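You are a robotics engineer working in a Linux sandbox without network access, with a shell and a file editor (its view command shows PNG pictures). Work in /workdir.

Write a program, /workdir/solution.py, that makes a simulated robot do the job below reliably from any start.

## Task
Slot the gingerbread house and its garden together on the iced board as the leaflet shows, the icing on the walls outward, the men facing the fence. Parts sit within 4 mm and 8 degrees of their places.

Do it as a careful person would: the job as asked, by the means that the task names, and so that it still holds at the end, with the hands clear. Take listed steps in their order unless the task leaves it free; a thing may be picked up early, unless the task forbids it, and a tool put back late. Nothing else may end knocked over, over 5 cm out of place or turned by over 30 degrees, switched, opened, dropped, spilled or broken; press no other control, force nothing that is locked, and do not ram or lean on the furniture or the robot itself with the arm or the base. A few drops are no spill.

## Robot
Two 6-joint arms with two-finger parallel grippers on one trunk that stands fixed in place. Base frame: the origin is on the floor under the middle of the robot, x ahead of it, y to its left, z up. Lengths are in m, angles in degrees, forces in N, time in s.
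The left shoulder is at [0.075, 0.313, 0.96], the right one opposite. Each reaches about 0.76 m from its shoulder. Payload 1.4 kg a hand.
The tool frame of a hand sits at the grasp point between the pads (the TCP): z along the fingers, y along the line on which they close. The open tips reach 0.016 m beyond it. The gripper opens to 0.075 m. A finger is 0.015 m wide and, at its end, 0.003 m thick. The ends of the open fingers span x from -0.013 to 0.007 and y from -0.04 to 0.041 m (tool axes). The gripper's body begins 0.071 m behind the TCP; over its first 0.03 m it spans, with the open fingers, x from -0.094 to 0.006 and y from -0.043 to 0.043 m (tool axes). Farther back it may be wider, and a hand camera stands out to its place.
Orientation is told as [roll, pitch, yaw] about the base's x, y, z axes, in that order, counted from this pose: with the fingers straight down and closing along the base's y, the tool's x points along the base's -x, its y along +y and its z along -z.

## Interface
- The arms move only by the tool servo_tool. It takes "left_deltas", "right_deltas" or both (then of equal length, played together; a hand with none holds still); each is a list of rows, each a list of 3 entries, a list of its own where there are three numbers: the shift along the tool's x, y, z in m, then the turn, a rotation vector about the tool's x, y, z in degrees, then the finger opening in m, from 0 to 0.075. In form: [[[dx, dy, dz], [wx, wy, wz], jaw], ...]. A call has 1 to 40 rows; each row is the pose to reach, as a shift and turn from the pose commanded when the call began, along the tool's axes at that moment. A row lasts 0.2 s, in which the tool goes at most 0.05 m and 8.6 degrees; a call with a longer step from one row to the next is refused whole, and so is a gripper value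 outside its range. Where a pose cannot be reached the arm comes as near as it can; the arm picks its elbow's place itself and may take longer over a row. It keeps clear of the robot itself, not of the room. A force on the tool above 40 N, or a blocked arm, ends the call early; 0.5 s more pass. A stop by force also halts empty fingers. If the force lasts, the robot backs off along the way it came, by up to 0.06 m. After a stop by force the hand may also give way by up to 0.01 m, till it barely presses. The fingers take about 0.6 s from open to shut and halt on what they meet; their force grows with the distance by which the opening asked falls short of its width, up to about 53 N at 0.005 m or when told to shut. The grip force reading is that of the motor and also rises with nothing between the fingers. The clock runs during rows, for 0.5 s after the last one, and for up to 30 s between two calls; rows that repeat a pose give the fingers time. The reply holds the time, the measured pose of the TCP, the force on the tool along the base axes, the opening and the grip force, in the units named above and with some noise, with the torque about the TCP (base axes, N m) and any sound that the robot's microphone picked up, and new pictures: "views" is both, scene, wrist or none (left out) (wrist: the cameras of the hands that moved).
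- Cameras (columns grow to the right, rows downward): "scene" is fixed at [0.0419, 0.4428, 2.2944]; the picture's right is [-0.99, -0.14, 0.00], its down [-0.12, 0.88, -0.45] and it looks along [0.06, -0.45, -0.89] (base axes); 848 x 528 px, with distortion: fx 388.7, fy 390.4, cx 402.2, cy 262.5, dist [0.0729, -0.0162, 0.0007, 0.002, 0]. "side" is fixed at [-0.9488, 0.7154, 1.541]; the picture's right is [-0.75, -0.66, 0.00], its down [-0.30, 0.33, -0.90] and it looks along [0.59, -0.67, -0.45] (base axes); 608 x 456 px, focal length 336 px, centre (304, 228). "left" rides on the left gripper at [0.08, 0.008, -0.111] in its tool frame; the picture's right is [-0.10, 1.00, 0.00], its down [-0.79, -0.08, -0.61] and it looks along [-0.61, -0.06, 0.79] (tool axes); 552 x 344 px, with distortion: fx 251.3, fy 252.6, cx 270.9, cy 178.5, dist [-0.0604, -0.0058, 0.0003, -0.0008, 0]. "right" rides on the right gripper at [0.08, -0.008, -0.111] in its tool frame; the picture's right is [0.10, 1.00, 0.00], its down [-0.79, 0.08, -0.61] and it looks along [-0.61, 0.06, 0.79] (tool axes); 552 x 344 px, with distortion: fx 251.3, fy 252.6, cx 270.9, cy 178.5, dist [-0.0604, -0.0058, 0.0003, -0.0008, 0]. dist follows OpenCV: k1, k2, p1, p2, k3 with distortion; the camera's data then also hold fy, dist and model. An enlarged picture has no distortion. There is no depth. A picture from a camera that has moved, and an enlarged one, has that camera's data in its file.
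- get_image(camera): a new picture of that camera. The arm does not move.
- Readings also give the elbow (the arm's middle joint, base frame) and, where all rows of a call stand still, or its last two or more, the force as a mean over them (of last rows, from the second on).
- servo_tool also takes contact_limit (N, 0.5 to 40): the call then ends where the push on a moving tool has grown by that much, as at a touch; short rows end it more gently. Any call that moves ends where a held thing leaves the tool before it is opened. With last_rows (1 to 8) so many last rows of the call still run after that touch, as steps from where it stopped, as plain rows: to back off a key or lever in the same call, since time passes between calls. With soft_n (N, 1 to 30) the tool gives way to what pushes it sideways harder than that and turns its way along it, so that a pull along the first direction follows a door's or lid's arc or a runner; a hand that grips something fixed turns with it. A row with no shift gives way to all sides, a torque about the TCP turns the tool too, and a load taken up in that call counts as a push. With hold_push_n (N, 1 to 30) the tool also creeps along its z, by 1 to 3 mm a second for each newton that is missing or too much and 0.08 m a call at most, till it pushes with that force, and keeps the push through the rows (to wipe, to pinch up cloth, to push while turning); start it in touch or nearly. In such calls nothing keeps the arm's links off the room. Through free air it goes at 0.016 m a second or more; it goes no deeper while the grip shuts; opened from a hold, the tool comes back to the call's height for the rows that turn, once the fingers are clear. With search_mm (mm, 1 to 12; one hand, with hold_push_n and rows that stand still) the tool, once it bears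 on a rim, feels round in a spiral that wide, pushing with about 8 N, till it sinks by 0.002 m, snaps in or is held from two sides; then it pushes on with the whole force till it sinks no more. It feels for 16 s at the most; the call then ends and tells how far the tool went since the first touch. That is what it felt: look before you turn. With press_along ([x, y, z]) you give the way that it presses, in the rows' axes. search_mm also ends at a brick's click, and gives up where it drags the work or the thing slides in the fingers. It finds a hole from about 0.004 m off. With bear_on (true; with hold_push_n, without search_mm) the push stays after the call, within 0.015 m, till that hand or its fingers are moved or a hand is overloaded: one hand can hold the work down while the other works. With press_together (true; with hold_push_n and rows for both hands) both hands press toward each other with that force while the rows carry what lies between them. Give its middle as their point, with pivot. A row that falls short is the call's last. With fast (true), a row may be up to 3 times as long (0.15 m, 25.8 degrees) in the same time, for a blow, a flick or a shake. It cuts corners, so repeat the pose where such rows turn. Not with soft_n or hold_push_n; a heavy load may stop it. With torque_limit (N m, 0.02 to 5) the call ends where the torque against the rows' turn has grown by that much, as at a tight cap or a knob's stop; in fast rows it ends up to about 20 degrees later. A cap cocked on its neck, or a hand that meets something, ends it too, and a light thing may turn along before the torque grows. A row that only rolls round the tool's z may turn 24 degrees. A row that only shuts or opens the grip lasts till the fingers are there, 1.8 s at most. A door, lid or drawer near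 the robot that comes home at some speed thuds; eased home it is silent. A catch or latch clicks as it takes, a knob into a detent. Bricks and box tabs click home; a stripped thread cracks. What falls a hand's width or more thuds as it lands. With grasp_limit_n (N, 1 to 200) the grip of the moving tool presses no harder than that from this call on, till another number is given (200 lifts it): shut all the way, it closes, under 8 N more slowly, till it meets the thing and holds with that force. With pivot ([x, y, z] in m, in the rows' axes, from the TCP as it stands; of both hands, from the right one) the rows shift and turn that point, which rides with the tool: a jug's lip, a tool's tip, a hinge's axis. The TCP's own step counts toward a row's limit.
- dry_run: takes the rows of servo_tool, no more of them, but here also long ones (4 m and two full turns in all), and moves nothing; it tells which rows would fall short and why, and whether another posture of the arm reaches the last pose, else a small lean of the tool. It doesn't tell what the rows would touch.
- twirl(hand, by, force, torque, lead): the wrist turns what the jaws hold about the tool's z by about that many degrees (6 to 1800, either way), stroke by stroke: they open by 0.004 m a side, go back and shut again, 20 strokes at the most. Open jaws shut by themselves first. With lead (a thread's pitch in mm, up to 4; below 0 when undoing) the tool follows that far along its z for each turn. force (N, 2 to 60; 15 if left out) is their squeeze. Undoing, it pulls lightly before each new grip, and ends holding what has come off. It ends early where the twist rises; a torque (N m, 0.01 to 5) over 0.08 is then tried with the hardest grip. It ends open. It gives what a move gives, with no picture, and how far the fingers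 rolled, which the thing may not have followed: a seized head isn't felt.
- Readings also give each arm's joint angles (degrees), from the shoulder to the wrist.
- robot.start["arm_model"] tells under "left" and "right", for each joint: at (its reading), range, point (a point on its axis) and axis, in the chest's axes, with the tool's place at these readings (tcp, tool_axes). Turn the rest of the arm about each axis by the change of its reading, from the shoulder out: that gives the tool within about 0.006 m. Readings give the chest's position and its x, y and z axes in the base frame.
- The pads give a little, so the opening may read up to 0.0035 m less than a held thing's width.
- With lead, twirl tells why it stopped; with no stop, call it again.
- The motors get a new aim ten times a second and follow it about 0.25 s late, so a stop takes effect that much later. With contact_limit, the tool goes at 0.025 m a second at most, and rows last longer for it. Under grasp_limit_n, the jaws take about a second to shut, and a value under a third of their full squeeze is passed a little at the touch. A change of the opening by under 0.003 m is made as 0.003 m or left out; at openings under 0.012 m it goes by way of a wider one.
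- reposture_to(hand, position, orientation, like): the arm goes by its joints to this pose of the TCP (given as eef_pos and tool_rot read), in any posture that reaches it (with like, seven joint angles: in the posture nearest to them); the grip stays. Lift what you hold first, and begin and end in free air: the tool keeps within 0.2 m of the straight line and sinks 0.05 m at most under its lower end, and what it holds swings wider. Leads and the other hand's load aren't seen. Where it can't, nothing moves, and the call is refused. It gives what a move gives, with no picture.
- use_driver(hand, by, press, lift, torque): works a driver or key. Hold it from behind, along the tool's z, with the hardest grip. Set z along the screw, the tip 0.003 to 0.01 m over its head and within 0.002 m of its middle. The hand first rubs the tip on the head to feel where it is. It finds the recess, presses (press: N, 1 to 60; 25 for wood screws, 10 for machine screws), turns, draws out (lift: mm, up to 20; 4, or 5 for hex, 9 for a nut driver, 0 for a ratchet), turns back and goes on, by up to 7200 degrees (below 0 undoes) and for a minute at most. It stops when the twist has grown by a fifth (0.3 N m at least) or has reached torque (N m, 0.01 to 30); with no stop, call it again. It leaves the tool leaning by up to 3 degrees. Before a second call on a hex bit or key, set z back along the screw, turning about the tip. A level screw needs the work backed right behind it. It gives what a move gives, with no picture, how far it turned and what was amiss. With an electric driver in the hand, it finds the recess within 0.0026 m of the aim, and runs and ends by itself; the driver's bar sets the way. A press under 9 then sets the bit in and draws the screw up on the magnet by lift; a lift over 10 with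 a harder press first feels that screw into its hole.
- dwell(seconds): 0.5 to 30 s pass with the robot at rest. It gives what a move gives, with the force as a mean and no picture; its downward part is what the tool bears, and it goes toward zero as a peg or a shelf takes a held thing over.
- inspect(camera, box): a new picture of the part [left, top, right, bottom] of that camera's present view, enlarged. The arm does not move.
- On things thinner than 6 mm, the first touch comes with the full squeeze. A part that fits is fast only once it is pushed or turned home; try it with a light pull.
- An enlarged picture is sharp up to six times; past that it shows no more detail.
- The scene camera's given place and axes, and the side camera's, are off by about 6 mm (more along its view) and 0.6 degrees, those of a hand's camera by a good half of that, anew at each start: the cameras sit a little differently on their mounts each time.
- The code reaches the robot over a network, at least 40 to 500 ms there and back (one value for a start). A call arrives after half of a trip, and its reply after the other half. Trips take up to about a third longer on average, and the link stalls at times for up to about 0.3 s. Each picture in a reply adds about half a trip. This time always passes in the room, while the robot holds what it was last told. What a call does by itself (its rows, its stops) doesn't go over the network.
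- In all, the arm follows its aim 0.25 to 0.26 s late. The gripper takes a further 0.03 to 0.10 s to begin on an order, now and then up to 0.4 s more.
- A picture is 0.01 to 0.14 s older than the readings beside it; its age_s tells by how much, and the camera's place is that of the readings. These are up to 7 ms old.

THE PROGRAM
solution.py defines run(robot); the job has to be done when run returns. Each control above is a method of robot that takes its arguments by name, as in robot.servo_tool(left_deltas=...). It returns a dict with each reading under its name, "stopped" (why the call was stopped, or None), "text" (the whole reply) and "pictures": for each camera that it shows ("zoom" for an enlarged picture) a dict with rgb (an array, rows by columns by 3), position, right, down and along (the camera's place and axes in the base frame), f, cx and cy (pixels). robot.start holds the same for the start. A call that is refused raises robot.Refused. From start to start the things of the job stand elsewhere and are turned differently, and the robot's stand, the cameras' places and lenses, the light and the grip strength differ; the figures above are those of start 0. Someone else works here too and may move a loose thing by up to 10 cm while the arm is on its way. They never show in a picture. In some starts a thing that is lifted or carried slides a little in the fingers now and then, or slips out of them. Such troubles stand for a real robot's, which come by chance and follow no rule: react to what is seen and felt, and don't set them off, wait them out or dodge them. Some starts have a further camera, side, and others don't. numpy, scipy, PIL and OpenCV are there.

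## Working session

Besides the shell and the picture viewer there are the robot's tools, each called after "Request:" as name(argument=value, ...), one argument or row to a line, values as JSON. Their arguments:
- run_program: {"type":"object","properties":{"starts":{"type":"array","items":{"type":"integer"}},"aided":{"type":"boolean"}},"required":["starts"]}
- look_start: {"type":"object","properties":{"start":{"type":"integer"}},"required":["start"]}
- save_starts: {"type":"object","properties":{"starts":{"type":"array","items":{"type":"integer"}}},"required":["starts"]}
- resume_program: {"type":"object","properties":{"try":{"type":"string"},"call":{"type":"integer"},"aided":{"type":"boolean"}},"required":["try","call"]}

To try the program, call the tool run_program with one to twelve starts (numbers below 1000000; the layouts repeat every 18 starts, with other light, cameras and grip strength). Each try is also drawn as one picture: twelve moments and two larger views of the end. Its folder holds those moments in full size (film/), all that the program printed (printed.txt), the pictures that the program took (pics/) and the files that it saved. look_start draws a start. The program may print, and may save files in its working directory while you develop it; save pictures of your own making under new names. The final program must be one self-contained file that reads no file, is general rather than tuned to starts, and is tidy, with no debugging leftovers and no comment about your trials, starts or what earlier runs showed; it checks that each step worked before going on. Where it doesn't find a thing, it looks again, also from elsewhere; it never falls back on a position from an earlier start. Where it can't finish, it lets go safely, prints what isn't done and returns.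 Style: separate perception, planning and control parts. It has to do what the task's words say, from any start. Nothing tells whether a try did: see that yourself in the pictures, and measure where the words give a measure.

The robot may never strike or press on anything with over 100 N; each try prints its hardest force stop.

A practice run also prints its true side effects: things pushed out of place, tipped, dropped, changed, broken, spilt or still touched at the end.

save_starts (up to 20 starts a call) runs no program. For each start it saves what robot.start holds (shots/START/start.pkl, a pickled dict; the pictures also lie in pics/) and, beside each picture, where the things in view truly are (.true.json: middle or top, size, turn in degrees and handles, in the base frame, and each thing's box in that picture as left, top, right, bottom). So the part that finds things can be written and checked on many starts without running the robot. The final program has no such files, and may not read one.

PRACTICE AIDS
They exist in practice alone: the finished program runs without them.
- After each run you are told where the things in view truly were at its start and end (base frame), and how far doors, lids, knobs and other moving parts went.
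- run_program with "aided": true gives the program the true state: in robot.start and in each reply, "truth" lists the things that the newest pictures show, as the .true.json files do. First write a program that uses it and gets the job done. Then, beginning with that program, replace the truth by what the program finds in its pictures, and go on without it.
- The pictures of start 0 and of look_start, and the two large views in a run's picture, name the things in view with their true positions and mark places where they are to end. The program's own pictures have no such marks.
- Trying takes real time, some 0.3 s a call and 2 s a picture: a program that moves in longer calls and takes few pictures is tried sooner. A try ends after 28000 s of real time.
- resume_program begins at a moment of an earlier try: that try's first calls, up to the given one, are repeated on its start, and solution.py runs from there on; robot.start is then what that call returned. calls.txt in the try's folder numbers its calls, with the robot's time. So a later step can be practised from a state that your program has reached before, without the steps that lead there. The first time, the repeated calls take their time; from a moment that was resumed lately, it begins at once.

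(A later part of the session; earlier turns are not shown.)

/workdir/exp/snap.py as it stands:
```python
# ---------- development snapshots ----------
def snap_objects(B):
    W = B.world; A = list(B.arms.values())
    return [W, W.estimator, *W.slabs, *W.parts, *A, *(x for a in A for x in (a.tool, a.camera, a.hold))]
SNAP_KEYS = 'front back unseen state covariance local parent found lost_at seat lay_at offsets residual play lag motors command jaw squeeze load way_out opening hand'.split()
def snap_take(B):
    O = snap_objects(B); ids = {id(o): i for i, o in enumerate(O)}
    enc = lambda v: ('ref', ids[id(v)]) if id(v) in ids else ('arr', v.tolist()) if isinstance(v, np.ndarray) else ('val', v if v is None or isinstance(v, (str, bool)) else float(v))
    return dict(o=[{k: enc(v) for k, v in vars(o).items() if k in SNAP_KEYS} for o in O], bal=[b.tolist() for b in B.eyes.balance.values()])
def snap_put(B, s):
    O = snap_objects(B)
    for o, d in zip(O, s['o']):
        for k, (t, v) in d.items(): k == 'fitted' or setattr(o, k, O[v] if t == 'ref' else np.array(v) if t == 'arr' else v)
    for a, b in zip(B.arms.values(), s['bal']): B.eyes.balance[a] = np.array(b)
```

```bash
cd /workdir; cat src/f_control.py; cat src/b_kit.py
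```

```text
# ======================================================================================
# Control
# ======================================================================================

FRICTION = np.array([0.38, 0.79, 0.9, 0.74, 0.65, 0.68]) * DEG
SAG = np.array([0, 0.11, 0.14, 0.04, 0, 0]) * DEG
BACKLASH = np.array([0.16, 0.07, 0.03, 0.08, 0.1, 0.1]) * DEG
STIFFNESS = np.array([80, 80, 80, 10, 10, 10])
TOUCH_FORCE, SLAB_GRIP_FORCE = 7, 50


def friction(joints):
    """By how much each joint trails its command; the shoulder and the wrist do more so as they bear more."""
    upper_arm, hand = np.sin(joints[1]), np.sin(joints[1:4].sum())
    return FRICTION + np.array([0, 0.83 * upper_arm + 0.18 * hand, 0, 0.4 * hand, 0, 0]) * DEG


class Arm:
    """One arm. Goals are true poses of the tool; joint offsets, backlash and friction are allowed for here."""

    def __init__(self, robot, name):
        self.robot, self.name, self.side = robot, name, SIDES[name]
        self.tool = Body(name + " hand", GRIPPER)
        self.camera = Body("camera", None, CAMERA_MOUNTS[name], self.tool)
        self.hold = Body("hold", None, None, self.tool)
        self.offsets, self.residual = np.zeros(6), np.eye(4)
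        self.play = np.zeros(6)
        self.lag = np.zeros((2, 6))
        self.motors = joint_angles(self.side, self._reported(robot.start))
        self.command, self.jaw, self.squeeze = None, WIDE_OPEN, TOUCH_FORCE
        self.load = self.pinch = self.way_out = None
        self.read(robot.start)

    @property
    def links(self):
        return self.motors - self.play

    @property
    def joints(self):
        return self.links + self.offsets

    @property
    def held(self):
        """The pose of the held part in the tool's frame."""
        return self.hold.local @ self.load.local

    def _reported(self, reply):
        roll, pitch, yaw = np.array(reply[self.name + "_tool_rot"]) * DEG
        return pose(*reply[self.name + "_eef_pos"], yaw, pitch, roll) @ FINGERS_DOWN

    def _turn_motors(self, motors):
        self.play = np.clip(self.play + motors - self.motors, -BACKLASH, BACKLASH)
        self.motors = motors

    def read(self, reply):
        self._turn_motors(joint_angles(self.side, self._reported(reply)))
        self.opening = reply[self.name + "_grip_width"]
        self.reckon()

    def reckon(self):
        """Set the tool's pose from the joints and from what the last picture showed."""
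        self.tool.local = tool_pose(self.side, self.joints) @ self.residual

    def correct(self, T):
        """A picture shows that the tool is at this pose."""
        self.residual = inverse(tool_pose(self.side, self.joints)) @ T
        self.reckon()

    def solve(self, T):
        """Joint angles for one pose of the tool or for an array of them."""
        return joint_angles(self.side, T @ inverse(self.residual))

    def margin(self, joints):
        """Degrees by which the joints keep off their stops, or as much as the hand's room from the trunk is worth."""
        motors = joints - self.offsets
        return np.min([joint_margin(motors), joint_margin(joints) + 3, trunk_room(self.side, motors) * 650 - 4], axis=0)

    def within_range(self, joints):
        return np.clip(joints, *(JOINT_RANGE + [3 * DEG, -3 * DEG] + self.offsets[:, None]).T)

    def _take_command(self):
        """Rows count from the commanded pose, so make that known: command the pose at which the arm is."""
        self.command = self.motors - SAG
        T = tool_pose(self.side, self.command)
        angles = Rotation.from_matrix((T @ FINGERS_DOWN)[:3, :3]).as_euler("xyz", degrees=True)
        try:
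            self.read(self.robot.reposture_to(hand=self.name, position=T[:3, 3].tolist(), orientation=angles.tolist()))
        except self.robot.Refused:
            pass

    def _send(self, commands):
        """Play joint commands, a row each, or more rows where a step is too long for one."""
        if self.command is None:
            self._take_command()
        rows = [self.command]
        for command in np.clip(commands, *(JOINT_RANGE + [0.5 * DEG, -0.5 * DEG]).T):
            step = gap(*tool_pose(self.side, np.array([rows[-1], command])))
            count = 1 + int(max(np.linalg.norm(step[:3]) / 0.044, np.linalg.norm(step[3:]) / (7.6 * DEG)))
            rows += list(np.linspace(rows[-1], command, count + 1)[1:])
        for first in range(1, len(rows), 40):
            origin, *poses = tool_pose(self.side, np.array(rows[first - 1:first + 40]))
            deltas = [[step[:3].tolist(), (step[3:] / DEG).tolist(), self.jaw]
                      for step in (gap(origin, T) for T in poses)]
            try:
                reply = self.robot.servo_tool(**{self.name + "_deltas": deltas}, views="none",
                                              grasp_limit_n=self.squeeze)
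            except self.robot.Refused as refusal:
                self.command = None
                raise Setback(f"the {self.name} arm refused ({refusal})") from None
            if reply["stopped"] or "short" in reply["text"]:
                self.command = None
                self.read(reply)
                raise Setback(f"the {self.name} arm stopped ({reply['stopped'] or 'it fell short'})")
        self.command = rows[-1]
        return reply

    def follow(self, path):
        """Pass through joint angles, a row each. Returns the way (-1 to 1) in which each joint turned last."""
        way, last, motors, commands = np.zeros(6), self.joints, [], []
        for joints in path:
            way = np.clip(way + (joints - last) / (0.1 * DEG), -1, 1)
            motors.append(joints - self.offsets + BACKLASH * way + self.play * (1 - np.abs(way)))
            band = friction(joints) + (self.lag[1] - self.lag[0]) / 2
            commands.append(motors[-1] - SAG + self.lag.mean(0) + way * band)
            last = joints
        reply = self._send(commands + commands[-1:])
        for passed in motors[:-2]:
            self._turn_motors(passed)
        self.read(reply)
        return way

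    def line(self, *goals, pace=0.012):
        """Go straight from goal to goal, `pace` metres in a row."""
        poses = [self.tool.world]
        for goal in goals:
            start = poses[-1]
            step = gap(start, goal)
            count = 1 + int(max(np.linalg.norm(step[:3]), np.linalg.norm(step[3:]) * 0.12) / pace)
            poses += [start @ from_step(step * k / count) for k in range(1, count + 1)]
        return self.follow(self.within_range(self.solve(np.array(poses[1:]))))

    def settle(self, goal, points, tolerance, tries=2):
        """In free air, bring points that ride on the tool to their places at `goal`, learning the joints' lag."""
        for _ in range(tries):
            if np.linalg.norm(apply(goal, points) - apply(self.tool.world, points), axis=1).max() < tolerance:
                break
            way = self.line(goal)
            short = np.clip(self.solve(goal) - self.joints, -0.4 * DEG, 0.4 * DEG)
            self.lag = np.clip(self.lag + 0.25 * short * (way == [[-1], [1]]), -0.4 * DEG, 0.4 * DEG)

    def push(self, point, steps):
        """Pass through (pose, force, rows): at each pose, press on with the force at a point that rides on the tool."""
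        path = [self.joints]
        for T, force, rows in steps:
            joints, local = self.solve(T), force @ T[:3, :3]
            bend = np.r_[local, np.cross(point, local)] @ jacobian(self.side, joints) / STIFFNESS
            path += list(np.linspace(path[-1], joints + bend, rows + 1)[1:])
        self.follow(self.within_range(np.array(path[1:])))

    def drag(self, poses):
        """Take something that slides on the table through poses of the tool, pulling harder where it trails."""
        pull, limit = np.zeros(3), np.array([18, 18, 2.5])
        for number, T in enumerate([*poses, *[poses[-1]] * 5]):
            goal = self.solve(T)
            slopes = (np.kron(np.eye(2), T[:3, :3]) @ jacobian(self.side, goal))[[0, 1, 5]]
            self.follow(np.linspace(self.joints, goal, 5)[1:] + pull @ slopes / STIFFNESS)
            behind = slopes @ (goal - self.joints)
            if (np.abs(behind) > [0.06, 0.06, 30 * DEG]).any():
                raise Setback("it does not slide")
            if number >= len(poses) - 1 and (np.abs(behind) < [0.005, 0.005, 2 * DEG]).all():
                break
            pull = np.clip(pull + 0.9 * np.linalg.solve(slopes / STIFFNESS @ slopes.T, behind), -limit, limit)

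    def shut(self, width, squeeze):
        """Shut the fingers softly on something of this width, and only then squeeze it."""
        self.set_jaw(0)
        if not self.grips(width):
            raise Setback(f"the fingers shut to {self.opening / MM:.0f} mm instead of {width / MM:.0f}")
        self.squeeze = squeeze
        self.read(self._send([self.command]))

    def grips(self, width):
        return -0.0045 < self.opening - width < 0.002

    def take(self, part, grip):
        """Shut the fingers on a part that they have come to in a grip. It rides on the tool from now on."""
        target = part.world @ grip.pose
        self.shut(grip.pinch.width, grip.pinch.squeeze)
        off = gap(target, self.tool.world) * [1, 0, 1, 0, 1, 0]
        self.load, self.pinch, self.hold.local = part, grip.pinch, np.eye(4)
        part.parent, part.local, part.seat = self.hold, inverse(grip.pose @ from_step(off)), None

    def reach_in(self, target, clear, play, dip=0.0):
        """Come in on a pose from where it is clear, with the finger tips within `play` of their way."""
        tips, way = np.array([[0, 0, 0.01]]), unit(clear)
        self.line(shifted(target, clear))
        self.settle(shifted(target, clear), tips, play)
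        self.way_out = shifted(target, clear)
        for goal in (shifted(target, clear / 2), target):
            self.line(goal, pace=0.007)
            if (self.tool.world - goal)[:3, 3] @ way > 0.005:
                raise Setback("the fingers have met something")
        self.settle(shifted(target, -dip * way), tips, 0.0018 - dip / 2)

    def back_out(self):
        """Leave a tight place by the way that was kept for it."""
        if self.way_out is not None:
            way_out, self.way_out = self.way_out, None
            self.line(way_out, pace=0.007)

    def rest(self):
        """Stand still, pushing on nothing."""
        self.read(self._send([self.motors - SAG]))

    def set_jaw(self, opening):
        self.rest()
        self.jaw, self.squeeze = float(min(opening, WIDE_OPEN)), TOUCH_FORCE
        for _ in range(5):
            before = self.opening
            self.read(self._send([self.command]))
            if abs(self.opening - opening) < 0.002 or abs(self.opening - before) < 0.0005:
                break


class Seating:
    """Works a held part down into its place. Heights, shifts and forces are in the axes of that place."""

    PRESS, NUDGE = 1.6, 1.8

    def __init__(self, arm, part, slab, goal):
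        self.arm, self.part, self.slab, self.goal = arm, part, slab, goal
        self.slant, self.aim = Slant(), np.zeros(3)

    def tool(self, height, shift=0.0, turn=(0, 0, 0), corner=np.zeros(3)):
        """The tool's pose with the part so high over its place, shifted, and turned about a corner."""
        moved = from_step(np.r_[corner + self.aim + shift + height * UP, turn]) @ pose(*-corner)
        return self.slab.world @ self.goal @ moved @ inverse(self.arm.held)

    def slanted(self, slant, height, share=1.0):
        return self.tool(height, -slant.setbacks.sum(0), slant.turn * share, slant.corner)

    def start(self, height):
        return self.slanted(self.slant, height)

    def offset(self):
        """How far the corner that goes first is from its place."""
        return apply(inverse(self.slab.world @ self.goal) @ self.part.world, self.slant.corner) - self.slant.corner

    def height(self):
        return self.offset()[2]

    def push(self, steps):
        axes = (self.slab.world @ self.goal)[:3, :3]
        self.arm.push(apply(self.arm.held, self.slant.corner), [(T, axes @ force, rows) for T, force, rows in steps])

    def sink(self, level, slant, presses=()):
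        """Go down step by step to a height. Returns False if the part sticks above it, also to a light press
        and to these harder ones."""
        step, forces, stage = max(0.0045, self.part.kind.entry / 6), (0, self.PRESS, *presses), 0
        while self.height() > level + 0.002:
            before, force = self.height(), forces[stage]
            height = max(before - (0.002 if force else step), level - 0.001)
            self.push([(self.slanted(slant, height), -force * UP, 2 if force <= self.PRESS else 4)])
            if before - self.height() > min(step, before - level) / 2:
                stage *= force > self.PRESS
            elif force == forces[-1]:
                return False
            else:
                stage += 1
        return True

    def hover(self):
        """Hold the part, slanted, just over its opening. Returns whether it gets there."""
        height, (low, high) = self.part.kind.entry + 0.005, self.part.shape.box
        self.arm.line(self.start(max(height, self.height() - 0.008)), pace=0.008)
        if not self.sink(height + 0.002, self.slant):
            return False
        self.arm.settle(self.start(height), apply(self.arm.held, box_points(low, [*high[:2], low[2]], 1)), 0.003)
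        return True

    def enter(self):
        """Set the low corner into the opening, slide it up to the sides, and set the part upright."""
        slant, level = self.slant, self.part.kind.entry
        shift, down = -slant.setbacks.sum(0), -self.PRESS * UP
        steps = [(self.start(level - 0.002), 0 * UP, 3), (self.start(level - 0.002), down / 2, 1)]
        for way, setback in zip(slant.ways, slant.setbacks):
            shift = shift + setback + way * MM
            T = self.tool(level - 0.0025, shift, slant.turn, slant.corner)
            steps += [(T, self.NUDGE * way + down / 2, 4), (T, self.NUDGE * way + down / 2, 1),
                      (T, 0.3 * self.NUDGE * way + down, 2)]
        upright = self.tool(level - 0.004, shift, corner=slant.corner)
        self.push(steps + [(upright, 0.3 * self.NUDGE * slant.ways.sum(0) + down, 4)])

    def allow_for_slide(self):
        """A part that meets something just above its opening has slid down in the fingers by so much.
        Returns False if it is too high for that."""
        above = self.height() - self.part.kind.entry
        if 0.003 < above < 0.016:
            down = -above * (self.slab.world @ self.goal)[:3, 2] @ self.arm.tool.world[:3, :3]
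            self.arm.hold.local = shifted(self.arm.hold.local, down)
        return above < 0.016

    def work_home(self):
        """Bring the part in; where it sticks, lift it a little and try beside that spot. Returns whether it is home,
        which it also is if it has slid in the fingers and stops just as high as before, well inside its opening."""
< truncated lines 308-393 >
...:-1], (0, 77.8)], [[(-3, 15), (3, 15), (0, 27)]])
FENCE = biscuit([(37, 0), (38, 2), (38, 36), (28.5, 46), (19, 36), (9.5, 46), (0, 36)])
POST = Shape(Prism(arc(0, 0, 6), [], "z", 0, 60, CANDY))
RIDGE_STICK = Shape(Prism(arc(0, 0, 6), [], "x", -50, 50, CANDY))
# A roof's frame: origin in the middle of its underside, x toward the eave, y along the ridge.
ROOF_HOLE, KNOB = -20.0, -5.0
ROOF = Shape(Prism(rectangle(0, 0, 86, 112), [rectangle(ROOF_HOLE, y, 14.3, 9.2) for y in (-36, 36)], "z", 0, THICK,
                   GINGER),
             Prism(arc(KNOB, 0, 10), [], "z", THICK, 20, RED), Prism(arc(KNOB, 0, 8), [], "z", 20, 23, RED))

BOARD_SLOTS = [(0, 76, 113.4, SLOT), (0, 4, 113.4, SLOT), (19, -17, SLOT, 26.2), (-108, 35, 29.2, SLOT),
               (108, 20, 33.2, SLOT), (-70, -45, 33.2, SLOT), (-88, -90, 77.4, SLOT), (88, -90, 77.4, SLOT)]
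BOARD = Shape(Prism([p for x, y, a in ((128, 98, 0), (-128, 98, 90), (-128, -98, 180), (128, -98, 270))
                     for p in arc(x, y, 12, a, a + 90, 4)],
                    [rectangle(*slot) for slot in BOARD_SLOTS] + [arc(x, -90, 6.7) for x in (-28, 28)],
                    "z", -SLOT_DEPTH, 0, WHITE))
RACK_SLOTS = [(0, 0, 114), (0, -60, 106), (115, -60, 33.2), (-15, -115, 78), (135, -115, None), (115, 0, 29.5)]
RACKS = {"left": rack_shape(1, RACK_SLOTS + [(70, -115, 26.5)]), "right": rack_shape(-1, RACK_SLOTS)}
# The room that the fingers leave to the rails of the ridge stick's cradle, on the right rack.
CRADLE = Shape(Prism(rectangle(-115, -195, 21, 56), [], "z", -17, 7, WOOD), spacing=10)


# Where the fingers can pinch a slab to slide it: x, y, the width between them, and how high their tips are.
BOARD_HANDLES = [(0, 40, 64, -9), (-40, 40, 64, -9), (40, 40, 64, -9), (-70, -67.5, 37, -9), (-70, -102, 16, -9),
                 (70, -102, 16, -9)]
RACK_HANDLES = [(5, -115, THICK, 8), (30, -30, 52, -9), (5, -87.5, 47, -9)]


class Slab(Body):
    """The board or a rack: it lies loose on the table, its top `height` above it."""

    def __init__(self, name, shape, height, handles):
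        super().__init__(name, shape)
        self.height, self.handles = height * MM, np.array(handles) * MM
        self.found, self.lay_at = False, None

    def covers(self, point):
        local = apply(inverse(self.world), point)[:2]
        return bool(((local > self.shape.box[0, :2]) & (local < self.shape.box[1, :2])).all())


class Slant:
    """A way into an opening: one corner of the foot goes first, set back from its place, and is then slid up to
    one side of the opening after another. Each slide is given by its heading, the corner's distance from the
    part's middle that way, the setback, and the angle by which the part leans that way."""

    def __init__(self, *slides):
        heading, reach, setback, lean = np.array(slides, float).reshape(-1, 4).T[..., None]
        self.ways = np.c_[np.cos(heading * DEG), np.sin(heading * DEG), 0 * heading]
        self.corner, self.setbacks = (self.ways * reach * MM).sum(0), self.ways * setback * MM
        self.turn = (np.cross(UP, self.ways) * lean * DEG).sum(0)


def corners_first(foot):
    """The four slants of a small biscuit with a foot of this half width."""
    tip = np.arctan(1.75 / foot) / DEG + 1
    return [Slant((across, THICK / 2, 3.5, 8), (along, foot, 2.5, tip)) for across in (90, 270) for along in (0, 180)]


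EDGES_FIRST = [Slant((across, THICK / 2, 3.5, 8)) for across in (90, 270)]


class Pinch:
    """A way to hold a part (mm, degrees).

    spots: where (x, z) the fingers may take it; width and squeeze: what is then between them, and with what force.
    The hand comes from above, or from the side that lies `roll` from there about the part's x. headings, tilt: its
    turns about that line, and its greatest lean. spares: by how much more the fingers open, best first. They keep
    `room` from other things; below 0 they may graze what the part lies on. slip: how the part may shift in them.
    tips: if given, their very ends take the spot, and reach so far past it; they feel `dip` farther for the floor.
    """

    def __init__(self, shape, spots, width=THICK, squeeze=18, roll=0, headings=(0, 180), tilt=55, spares=(24, 16, 9),
                 room=1, slip=((5, 0.7, 5), (1, 6, 1.5)), tips=None, dip=0):
        self.width, self.squeeze, self.room, self.dip = width * MM, squeeze, room * MM, dip * MM
        self.openings, self.slip = np.add(width, spares) * MM, spread(*slip)
        self.way = pose(roll=roll * DEG)[:3, 2]
        grips, costs = [], []
        for x, z in spots:
            for heading in headings:
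                for lean in range(-tilt, tilt + 1, 5):
                    spot = pose(x * MM, 0, z * MM, roll=roll * DEG)
                    grip = pose(yaw=heading * DEG) @ pose(pitch=lean * DEG) @ FINGERS_DOWN
                    if tips is not None:
                        grip, fingers = grip @ pose(z=-0.011), gripper_points(self.openings[-1])
                        grip[2, 3] -= apply(grip, fingers)[:, 2].min() + tips * MM
                        if shape.distance(apply(spot @ grip, fingers)).min() < 0:
                            continue
                    grips.append(spot @ grip)
                    costs.append(0.12 * abs(lean) + 0.08 * (abs(x) - abs(spots[0][0])))
        self.grips, self.costs = np.array(grips), np.array(costs)
        self.clear = self.way * ((shape.points @ self.way).max() - (self.grips[:, :3, 3] @ self.way).min() + 0.022)


def by_edges(shape, spots, width, headings=(90, 270), spares=(16, 9), tips=5.5):
    """The pinches by which a part is picked up when it lies flat, on its front or on its back."""
    return [Pinch(shape, spots, width, 14, roll, headings, 30, spares, -3, ((4, 1.5, 4), (6, 8, 4)), tips, 1.5)
            for roll in (90, -90)]


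class Kind:
    """How one kind of part is held and put in (mm, degrees).

    pinch: how it is held to put it in; edges: how else it can be picked up. turns, rolls: turns about its z and its
    x that leave it as it was. It comes down along its z: it is clear of everything `rise` above its place, and meets
    its opening `entry` above it, at one of the `slants`; where it sticks, it is tried at the `pecks` (x, y) beside
    that. joint: the point at which it meets the parts under it. play: the spread of its pose when it is in its
    place. leans: how far it may lean once it has tipped in its slot. presses: the forces to try if it is a tight
    fit. stances: the roll and pitch at which it may lie about, first the one at which it lies flat.
    """

    def __init__(self, shape, pinch, edges=(), slants=(Slant(),), turns=(0,), rolls=(0,), rise=22, entry=SLOT_DEPTH,
                 pecks=((2, 0), (-2, 0)), joint=(0, 0, 34), play=((0.5, 0.5, 0.4), (2, 0.4, 0.5)), leans=(6, 12),
                 presses=(), stances=((90, 0), (0, 0), (22, 0), (45, 0), (68, 0), (108, 0))):
        self.shape, self.pinch, self.edges, self.slants = shape, pinch, edges, slants
        self.feet = [Pinch(shape, [(0, 2), (-9, 2), (9, 2)], roll=180)] if pinch.width == THICK * MM else []
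        self.rise, self.entry, self.joint = rise * MM, entry * MM, np.array(joint) * MM
        self.pecks = np.array([(x, y, 0) for x, y in ((0, 0), *pecks)]) * MM
        self.play, self.leans, self.presses = spread(*play), np.array(leans) * DEG, presses
        self.turns = np.array([pose(yaw=turn * DEG, roll=roll * DEG) for turn in turns for roll in rolls])
        self.one_sided = len(turns) == 1 and shape is not ROOF
        self.stances = [self._lying(*stance) for stance in stances]
        self.resting = [self._lying(roll, 0) for roll in ((90, -90, 0) if edges else (0,))]

    def _lying(self, roll, pitch):
        """The part's pose when it lies at these angles with its middle over the origin of a level frame."""
        T = pose(pitch=pitch * DEG, roll=roll * DEG)
        return shifted(T, -np.r_[apply(T, self.shape.middle)[:2], apply(T, self.shape.points)[:, 2].min()])

    def leanings(self, count=None):
        """The poses, from its seat, in which the part may be left leaning, by the first few of its leans or by all."""
        return [pose(z=0.006, roll=side * lean) @ pose(z=-0.006) for lean in self.leans[:count] for side in (-1, 1)]

    def hangings(self):
        """The poses, from its seat, in which it may be left too high: all of it, or either end."""
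        depth, size = min(self.entry, SLOT_DEPTH * MM), np.ptp(self.shape.box, axis=0)[:2]
        tip = np.eye(3)[1 - size.argmax()] * min(depth / size.max(), 8 * DEG)
        return [pose(z=depth), *(from_step(np.r_[UP * depth / 2, side * tip]) for side in (0, -1, 1))]


class Part(Body):
    """A piece of the kit. `home` is its place in its hand's rack and `goal` its place on the board, where it may
    rest on other parts and lie over still others. `seat` is the place in which it now sits, if any."""

    def __init__(self, name, kind, hand, home, goal, rests_on=(), lies_over=()):
        super().__init__(name, kind.shape)
        self.kind, self.hand, self.goal = kind, hand, goal
        self.rests_on, self.covers = rests_on, [*rests_on, *lies_over]
        self.lies = self.shape in (ROOF, RIDGE_STICK)
        self.home = placed(SIDES[hand] * home[0], *home[1:])
        self.found, self.lost_at = False, None
        self.seat = None if self.lies else self.home

    @property
    def fitted(self):
        return self.seat is not None and self.parent.shape is BOARD

    @property
    def middle(self):
        return apply(self.world, self.shape.middle)

    @property
    def done(self):
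        return self.fitted and self.sits()

    def follows(self):
        """The shift by which the parts that it rests on have taken its goal along."""
        point = apply(self.goal, self.kind.joint)
        moves = [apply(each.local @ inverse(each.seat), point) - point for each in self.rests_on if each.fitted]
        return np.mean(moves or [0 * point], axis=0) * [1, 1, 0]

    def misplacement(self):
        """How far its middle is from that of its seat, and the turn between them, in the seat's axes."""
        off, middle = inverse(self.seat) @ self.local, self.shape.middle
        return apply(off, middle) - middle, to_step(off)[3:]

    def is_down(self):
        shift, turn = self.misplacement()
        return abs(shift[2]) < 0.003 and np.linalg.norm(shift[:2] * [1, 0.3]) < 0.005 and abs(turn[1]) < 8 * DEG

    def sits(self):
        shift, turn = self.misplacement()
        upright = (abs(turn[0]) < self.kind.leans / 2).all()
        return np.linalg.norm(shift) < 0.003 and np.linalg.norm(turn) < 5 * DEG and upright


def kit_kinds():
    """Each kind of part, by its shape."""
    either_way, any_way, narrow = (0, 180), range(0, 360, 15), (4.5,)
    kinds = [
        *(Kind(shape, Pinch(shape, [(0, 113)]), by_edges(shape, [(-50.1, 66), (50.1, 66)], 11.8, spares=narrow),
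               EDGES_FIRST, leans=(3.5, 7.5, 11.5)) for shape in (DOOR_GABLE, WINDOW_GABLE)),
        Kind(WALL, Pinch(WALL, [(0, 66), (-12, 66), (12, 66)]),
             by_edges(WALL, [(0, 18)], 63.6, spares=narrow) + by_edges(WALL, [(-46.1, 18), (46.1, 18)], 11.8, spares=narrow),
             [Slant((90, 0, 1, 0))], rise=94, entry=44, pecks=[(x, 0) for x in (1.8, -1.8, 3.4, -3.4)],
             play=((0.8, 0.6, 0.6), (1.2, 0.6, 0.6))),
        Kind(DOOR, Pinch(DOOR, [(0, 52), (-5, 52), (5, 52), (-9, 50), (9, 50)]), by_edges(DOOR, [(0, 36)], 25),
             corners_first(11.5), either_way),
        Kind(ROOF, Pinch(ROOF, [(KNOB, 23)], 20, 13, headings=any_way, tilt=40), rise=24, entry=10,
             pecks=[(0, y) for y in (1.5, -1.5, 0, 2.8, -2.8)], joint=(ROOF_HOLE, 0, 8),
             play=((1.2, 2.5, 0.8), (0.7, 1.2, 0.8)), leans=(), stances=((0, 0), (22, 0), (-22, 0), (0, 22), (0, -22))),
        Kind(RIDGE_STICK, Pinch(RIDGE_STICK, [(x, 0) for x in (0, -18, 18, -37, 37, -44, 44)], 12, tilt=40, room=-2.5, tips=5),
             turns=either_way, rolls=(0, -10, 10, -20, 20), rise=20, entry=4, pecks=(), joint=(0, 0, 0),
             play=((3, 1, 1), (0, 1, 1)), leans=(), stances=((0, 0), (0, 16))),
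        Kind(SHORT_TREE, Pinch(SHORT_TREE, [(0, 48)]), by_edges(SHORT_TREE, [(0, 21)], 56), corners_first(13), either_way),
        Kind(TALL_TREE, Pinch(TALL_TREE, [(0, 76)]), by_edges(TALL_TREE, [(0, 9)], 56), turns=either_way, rise=66, entry=56,
             pecks=((1.6, 1.6), (-1.6, -1.6), (1.6, -1.6), (-1.6, 1.6)), play=((0.8, 0.8, 0.5), (1.5, 1.5, 2))),
        Kind(MAN, Pinch(MAN, [(0, 68)]), by_edges(MAN, [(0, 48.2)], 49.4), corners_first(15)),
        Kind(FENCE, Pinch(FENCE, [(0, 35)]), by_edges(FENCE, [(-28.5, 23), (28.5, 23)], 46, (0, 180)), EDGES_FIRST, either_way),
        Kind(POST, Pinch(POST, [(0, 52)], 12, 24, headings=any_way, tilt=30), by_edges(POST, [(0, 14)], 12, tips=6),
             [Slant((heading, 6, 3, 14)) for heading in range(0, 360, 45)], any_way, pecks=((0, 1.5), (0, -1.5)),
             play=((0.5, 0.5, 1), (2.5, 2.5, 0)), leans=(), presses=(5, 8, 11, 14))]
    return {kind.shape: kind for kind in kinds}


def kit_parts():
    """All parts, in the order in which the leaflet puts them together."""
    kinds, foot = kit_kinds(), -SLOT_DEPTH
    slope = placed(0, 0, APEX + foot) @ pose(pitch=ROOF_PITCH) @ placed(24.5 - ROOF_HOLE, 0)
    gables = [Part("door gable", kinds[DOOR_GABLE], "left", (0, 0, foot), placed(0, 4, foot)),
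              Part("window gable", kinds[WINDOW_GABLE], "right", (0, 0, foot), placed(0, 76, foot, 180))]
    walls = [Part("left wall", kinds[WALL], "left", (0, -60, foot), placed(-40, 40, 0, -90), gables),
             Part("right wall", kinds[WALL], "right", (0, -60, foot), placed(40, 40, 0, 90), gables)]
    roofs = [Part("left roof", kinds[ROOF], "left", (0, -190, 0, 0), placed(0, 40, 0, 180) @ slope, gables, walls)]
    roofs += [Part("right roof", kinds[ROOF], "right", (0, -190, 0, 0), placed(0, 40) @ slope, roofs[:1])]
    trunk = Part("short tree", kinds[SHORT_TREE], "left", (115, 0, foot), placed(-108, 35, foot))
    return [
        *gables,
        *walls,
        Part("door", kinds[DOOR], "left", (70, -115, foot), placed(19, -17, foot, 90)),
        *roofs,
        Part("ridge stick", kinds[RIDGE_STICK], "right", (115, -195, 6, 90), placed(0, 40, APEX + foot + 7, 90), roofs),
        trunk,
        Part("tall tree", kinds[TALL_TREE], "right", (115, 0, foot), placed(-108, 35, 0, 90), [trunk]),
        Part("left man", kinds[MAN], "left", (115, -60, foot), placed(-70, -45, foot)),
        Part("right man", kinds[MAN], "right", (115, -60, foot), placed(108, 20, foot)),
        Part("left fence", kinds[FENCE], "left", (-15, -115, foot), placed(-88, -90, foot)),
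        Part("right fence", kinds[FENCE], "right", (-15, -115, foot), placed(88, -90, foot)),
        Part("left post", kinds[POST], "left", (135, -115, foot), placed(-28, -90, foot)),
        Part("right post", kinds[POST], "right", (135, -115, foot), placed(28, -90, foot))]
```

```bash
cd /workdir; cat exp/trace.py | head -150; cat exp/drop.py; cat exp.sh
```

```text
# ---------- development tracing (not part of the final file) ----------
import time, traceback, pickle, os
np.set_printoptions(precision=1, suppress=True, linewidth=200)
LOG = open('log.txt', 'w', buffering=1); DEV = dict(t=0, n=0, B=None, goal=None, calls=0, depth=0)
_print = print
def log(*a): _print('%5.0f' % DEV['t'], ' ' * DEV['depth'], *a, file=LOG)
def mmdeg(s): return '[%s]' % ' '.join('%.1f' % v for v in np.r_[s[:3] / MM, s[3:] / DEG])
def overlay(pic, contours, name, k=2):
    im = cv2.resize(np.clip(pic.rgb, 0, 255).astype('u1'), None, fx=k, fy=k, interpolation=cv2.INTER_CUBIC)
    for c in contours:
        if c.picture is pic and len(c.points):
            for p, m, s, cr in zip(c.pixels(), c.misfit(), c.strength, c.crease):
                col = ((0, 200, 255) if cr else (0, 255, 0)) if s > 0.1 and abs(m) < 1.3 else (255, 0, 255)
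                cv2.circle(im, (int((p[0] * k - .5) * 16), int((p[1] * k - .5) * 16)), 16, col, -1, cv2.LINE_AA, 4)
    cv2.imwrite('o_%s.jpg' % name, im[:, :, ::-1], [1, 85])
def traced(cls, name, after=None, before=None):
    f = getattr(cls, name)
    def g(self, *a, **k):
        names = ' '.join(x.name for x in a if hasattr(x, 'name'))
        if before: log('>', name, names); before(self, *a)
        t = time.process_time(); DEV['depth'] += 1
        try: r = f(self, *a, **k)
        finally: DEV['depth'] -= 1
        if after:
            s = after(self, r, *a)
            if s is not None: log(name, names, s, '(%.1fs)' % (time.process_time() - t) if time.process_time() - t > .6 else '')
        return r
    setattr(cls, name, g)
_fit_init = Fit.__init__
def fit_init(self, pictures, *a, **k): _fit_init(self, pictures, *a, **k); DEV['fit'] = self; self.pictures = pictures; self.pic_list = pictures
Fit.__init__ = fit_init
_enl = Eyes.enlarged
def enlarged(self, arm, points): DEV['zoom'] = _enl(self, arm, points); return DEV['zoom']
Eyes.enlarged = enlarged
def shot(arm, tag, extra=()):
    DEV['n'] += 1; B = DEV['B']; scene = B.world.scene(); z = DEV.get('zoom')
    for pic, end in ((B.eyes.latest[arm], ''), (z, '_z')):
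        if pic is None or pic.camera is not arm.camera: continue
        cs = [Contour(pic, b, scene) for b in scene if b.shape is not GRIPPER]
        for c in cs: c.match(3)
        overlay(pic, cs, '%03d_%s%s' % (DEV['n'], tag, end))
        if end: DEV['zoom'] = None
    return '#%d' % DEV['n']
def err(arm):
    if arm.load is None or DEV['goal'] is None: return None
    return mmdeg(gap(DEV['slab'].world @ DEV['goal'], arm.load.world))
def slabs(s): return '%.3f %.3f %.1f' % (*s.world[:2, 3], yaw_of(s.world) / DEG)
_read = Arm.read
import re
def read(self, reply):
    if reply is not DEV.get('reply') and 'text' in reply:
        odd = [l for l in reply['text'].splitlines() if not re.match(r'(time_s|left_|right_|chest|picture|(left|right) joints allow|$)', l)]
        if odd and DEV['B']: log('TEXT', odd)
    _read(self, reply); DEV['t'] = reply['time_s']; DEV['calls'] += 1; DEV['reply'] = reply
Arm.read = read
traced(Eyes, '_fit_slab', lambda s, r, *a: DEV.setdefault('q', []).append('%.2f' % r.score))
traced(Eyes, '_fit_lying', lambda s, r, *a: DEV.setdefault('q', []).append('%.2f' % r[0]))
_best = best_of
def best_of(fits):
    f = _best(fits); DEV['best'] = f.score if f else 0; return f
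def quals(): return ','.join(DEV.pop('q', []))
traced(Eyes, 'track', lambda s, r, arm, slab: '%s %s %s res %s' % (r, quals(), slabs(slab), mmdeg(to_step(arm.residual))) + ('' if r else shot(arm, 'track')))
traced(Eyes, 'find', lambda s, r, arm, slab, *a: '%s %s %s %s %s' % (r, quals(), slabs(slab), arm.offsets / DEG, shot(arm, 'find')))
traced(Eyes, 'find_loose', lambda s, r, arm, part, *a: '%s %s %s z%.3f %s' % (r, quals(), slabs(part), part.world[2, 3], shot(arm, 'loose')))
traced(Eyes, 'refit_loose', lambda s, r, arm, part, *a: '%s %s mid %s yaw %.0f up %s %s' % (r, quals(), part.middle / MM, yaw_of(part.world) / DEG, part.world[2, :3] * 100, shot(arm, 'refit')))
traced(Eyes, '_turned_round', lambda s, r, *a: '%s' % r)
traced(Eyes, 'refit_held', lambda s, r, arm, part: '%.2f res %s %s' % (DEV['best'], mmdeg(to_step(arm.residual)), shot(arm, 'held')))
traced(Eyes, 'refit_seated', lambda s, r, arm, part: '%s %.2f %s %s' % (r, DEV['fit'].score, mmdeg(gap(part.seat, part.local)), '' if r else shot(arm, 'refit')))
traced(Eyes, 'examine', lambda s, r, arm, part: '%.2f %s %s %s' % (r, mmdeg(np.r_[part.misplacement()]), 'sits' if part.sits() else 'OFF', shot(arm, 'exam')))
traced(Eyes, 'align', lambda s, r, arm, w, part, *a: '%s %.2f hold %s %s %s %s' % (r, DEV['fit'].quality(part) if part in DEV['fit'].tallies else -1, mmdeg(to_step(arm.hold.local)), ' '.join(mmdeg(gap(p.seat, p.local)) for p in part.rests_on if p.fitted), shot(arm, 'align'), shot(w, 'watch') if w else ''))
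traced(Seating, 'set_straight', lambda s, r, *a: mmdeg(gap(s.tool(s.height()), s.arm.tool.world)))
traced(Builder, 'verify', None, lambda s, *a: None)
traced(Seating, 'enter', lambda s, r: '%s corner %s aim %s' % (s.height() < 0.01, s.offset() / MM, s.aim[:2] / MM))
traced(Arm, 'push', lambda s, r, *a: err(s))
traced(Arm, 'line', lambda s, r, *a: err(s))
traced(Arm, 'shut', lambda s, r, *a: '%.1f' % (s.opening / MM))
traced(Arm, 'set_jaw', lambda s, r, *a: '%.1f' % (s.opening / MM))
def pname(k, p): return 'std' if p is k.pinch else 'foot' if p in k.feet else 'edge%d' % k.edges.index(p)
def gname(part, r): return r and '%s %s score %.1f lean %.0f open %.0f' % (r.arm.name, pname(part.kind, r.pinch), r.score, np.arccos(min(1, -r.pose[:3, 2] @ r.pinch.way)) / DEG, r.opening / MM)
traced(Builder, 'grasp', None, lambda s, part, r: log('  grip', gname(part, r)))
traced(Planner, 'choose_meeting', lambda s, r, g, *a: gname(g.load, r[1]))
traced(Builder, 'hand_over', lambda s, r, *a: 'done', lambda s, *a: None)
traced(Builder, 'review', lambda s, r: [p.name for p in r], lambda s: None)
traced(Builder, 'find', lambda s, r, *a: 'done', lambda s, *a: None)
traced(Planner, 'choose_view', lambda s, r, *a: '')
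traced(Seating, 'work_home', lambda s, r: r, lambda s: None)
traced(Builder, 'bring_over', lambda s, r, st: DEV.update(goal=st.goal, slab=st.slab))
traced(Builder, 'let_go', lambda s, r, *a: DEV.update(goal=None))
traced(Builder, 'recover', lambda s, r: DEV.update(goal=None))
traced(Builder, 'carry', lambda s, r, *a: 'done', lambda s, *a: None)
traced(Builder, 'slide', lambda s, r, slab, way: slabs(slab), lambda s, slab, way: log('  from', slabs(slab), 'to', way[-1][:2, 3] * 1e3))
traced(Planner, 'choose_handle', lambda s, r, *a: '%s %s lean %.0f n %d' % (r[0].name, r[1][:3, 3] * 1e3, np.arcsin(r[1][2, 0]) / DEG, r[4]))
def print(*a): _print(*a); log('PRINT', *a)
SN = open('snaps.pkl', 'wb')
class Counted:
    def __init__(s, r): s.r, s.n, s.start, s.Refused = r, 0, r.start, r.Refused
    def __getattr__(s, name):
        def f(**k):
            s.n += 1; r = getattr(s.r, name)(**k)
            if name in ('get_image', 'inspect'): DEV['pic'] = s.n; snap('pic', call=s.n, cam=k['camera'], zoom=name == 'inspect')
            return r
        return f
def snap(tag, **k): pickle.dump(dict(tag=tag, t=DEV['t'], n=DEV['n'], at=DEV['B'].eyes.robot.n, s=snap_take(DEV['B']), **k), SN); SN.flush()
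traced(Builder, 'grasp', None, lambda s, part, *a: snap('pick', part=part.name))
def run(robot):
    robot = Counted(robot); B = DEV['B'] = Builder(robot); t0 = time.time()
    try: main(B)
    except Exception: log(traceback.format_exc()); print(traceback.format_exc().splitlines()[-1])
    print('t %.0f calls %d real %.0f cpu %.0f' % (DEV['t'], DEV['calls'], time.time() - t0, time.process_time()), 'fitted:', ''.join('0?1'[int(p.fitted) + int(p.fitted and p.sits())] for p in B.world.parts))
def main(B):
    undone = B.build(); B.tidy_up(); print('undone', [p.name for p in undone])
JL = []
_follow = Arm.follow
def follow(self, path):
    m0 = self.motors.copy(); j0 = self.joints.copy(); way = _follow(self, path)
    JL.append(dict(t=DEV['t'], h=self.name, m0=m0, m=self.motors.copy(), c=self.command.copy(), way=way, want=path[-1] - j0, miss=self.joints - path[-1], n=len(path), load=self.load is not None, lag=self.lag.copy()))
    pickle.dump(JL, open('joints.pkl', 'wb')); return way
Arm.follow = follow
traced(Seating, 'allow_for_slide', lambda s, r: '%s %s' % (r, mmdeg(to_step(s.arm.hold.local))))
def main(B):
    world = B.world; P = world.parts
    key = round(B.eyes.robot.start['left_eef_pos'][1], 4)
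    scen = SCEN.get(key, SCEN[None]); log('scenario', key, scen, os.getcwd())
    rnd = np.random.default_rng(int(key * 1e4) + SEED)
    B.first_look(); B.persist('survey', B.survey, 2)
    for slab in world.slabs[::-1]:
        B.persist(slab.name, lambda: B.arrange(slab), 5)
    def drop(part):
        B.grasp(part, B.planner.direct_grip(part, world.board.world @ part.goal @ part.kind.turns))
        arm = world.holder(part); arm.back_out()
        arm.line(shifted(arm.tool.world, rnd.uniform([-.015, -.015, -.015], [.015, .015, .04])) @ pose(roll=rnd.normal(0, 5) * DEG))
        arm.set_jaw(0.03); world.lose(part); log('DROPPED', part.name)
    for k in scen:
        part = P[abs(k) % 100]
        if k < 100: B.persist('drop', lambda: drop(part), 2)
        if not B.persist(part.name, lambda: B.fit(part), 5):
            B.persist('hands', B.empty_hands, 1)
    B.tidy_up()
SEED = 0
SCEN = {0.4872: [0, 1, 2, 3], 0.1217: [0, 1, 2, 3], 0.1241: [4, 8, 9, 10], 0.2339: [4, 8, 9, 10], 0.1475: [11, 12, 13, 14], 0.1395: [11, 12, 13, 15], None: [0, 10, 12]}
#!/bin/bash
# usage: exp.sh [file.py]  -> solution.py = src/[a-y] + tracing + file (may redefine main(B))
cat src/[a-y]_*.py exp/snap.py exp/trace.py $1 > solution.py
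```

```bash
cd /workdir; sed -n '/def work_home/,$p' src/f_control.py; sed -n 1,60p src/b_kit.py
```

```text
    def work_home(self):
        """Bring the part in; where it sticks, lift it a little and try beside that spot. Returns whether it is home,
        which it also is if it has slid in the fingers and stops just as high as before, well inside its opening."""
        kind, slides, before = self.part.kind, len(self.slant.ways) > 0, np.inf
        for self.aim in kind.pecks:
            if self.height() < kind.entry - 0.009:
                self.arm.line(self.tool(self.height() + 0.006), pace=0.004)
            elif not (self.hover() or slides and self.allow_for_slide() and self.hover()):
                return False
            elif slides:
                self.enter()
            self.sink(0, Slant(), kind.presses if self.height() < kind.entry + 0.002 else ())
            height = self.height()
            if height < max(0.003, kind.entry / 5) or slides and height < 0.007 and abs(height - before) < 0.0012:
                return True
            before = height
            if slides and not self.allow_for_slide():
                return False
        return False

    def set_straight(self, goal):
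        """Bring the top of a part that is home to where it belongs, and with it the parts that it rests on."""
        self.goal, self.aim, self.slant = goal, np.zeros(3), Slant()
        height = self.height()
        for _ in range(3):
            if np.linalg.norm((self.tool(self.height()) - self.arm.tool.world)[:3, 3]) < 0.0013:
                break
            self.arm.line(self.tool(height), pace=0.003)


# ======================================================================================
# The kit: shapes of its parts, and their places in the racks and on the board (mm)
# ======================================================================================
# A biscuit's frame: origin in the middle of its foot, x along it, z up, icing toward -y.
# The board's frame: origin in the middle of its top, x along it, the fence toward -y.
# A rack's frame: origin on its top under the gable, axes as those of the biscuits in it.

WHITE, WOOD, GINGER, RED, GREEN, CANDY, STRIPE, BLACK = range(8)
THICK = 7.0
SLOT = 8.0
SLOT_DEPTH = 12.0
ROOF_PITCH = 40 * DEG
APEX = 125.0


def mirrored(half):
    return [*half, *((-x, y) for x, y in half[::-1] if x != 0)]


def rectangle(x, y, width, depth):
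    return [(x + a * width / 2, y + b * depth / 2) for a, b in ((-1, -1), (1, -1), (1, 1), (-1, 1))]


def arc(x, y, radius, first=0, last=345, count=24):
    return [(x + radius * np.cos(a), y + radius * np.sin(a)) for a in np.linspace(first, last, count) * DEG]


def biscuit(half, holes=(), colour=GINGER):
    return Shape(Prism(mirrored(half), holes, "y", -THICK / 2, THICK / 2, colour))


def on_slope(down, out):
    """The point of a gable's outline that lies so far down from its apex and so far out from its slope."""
    cos, sin = np.cos(ROOF_PITCH), np.sin(ROOF_PITCH)
    return down * cos + out * sin, APEX - down * sin + out * cos


def gable(holes):
    peg = [on_slope(*p) for p in ((30.5, 0), (30.5, 7), (28, 10), (21, 10), (18.5, 7), (18.5, 0))]
    return biscuit([(55, 0), (56, 2), (56, 78), (44.2, 87.9), (44.2, 48), (35.8, 48), (35.8, 84), (34.5, 96),
                    *peg, (0, APEX)], holes)


def rack_shape(side, slots):
    holes = [arc(side * x, y, 6.7) if length is None else rectangle(side * x, y, length, SLOT)
             for x, y, length in slots]
    return Shape(Prism(rectangle(side * 45, -110, 240, 280), holes, "z", -17, 0, WOOD))


DOOR_GABLE = gable([mirrored([(12, 12), *arc(0, 47, 12, 0, 90, 4)[:-1], (0, 59)])])
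WINDOW_GABLE = gable([])
WALL = biscuit([(30.6, 0), (31.8, 4), (31.8, 36), (40.2, 36), (40.2, 4), (41.4, 0), (52, 0), (52, 72)])
DOOR = biscuit([(11.5, 0), (12.5, 2), *arc(0, 44.5, 12.5, 0, 90, 5)[:-1], (0, 57)], colour=RED)
SHORT_TREE = biscuit([(13, 0), (14, 2), (14, 20), (28, 20), (17.8, 42.6), (22.8, 42.6), (12, 68), (5.4, 68),
                      (4.2, 64), (4.2, 44)], colour=GREEN)
TALL_TREE = biscuit([(4.2, 32), (4.2, 4), (5.4, 0), (14, 0), (14, 8), (28, 8), (17.8, 30.6), (22.8, 30.6),
                     (12.5, 54.6), (17, 54.6), (0, 86)], colour=GREEN)
MAN = biscuit([(15, 0), (16, 2), (16, 15), (15, 16), (9.2, 42), *arc(18.5, 48.2, 6.2, -90, 90, 5), (5.5, 54.4),
```

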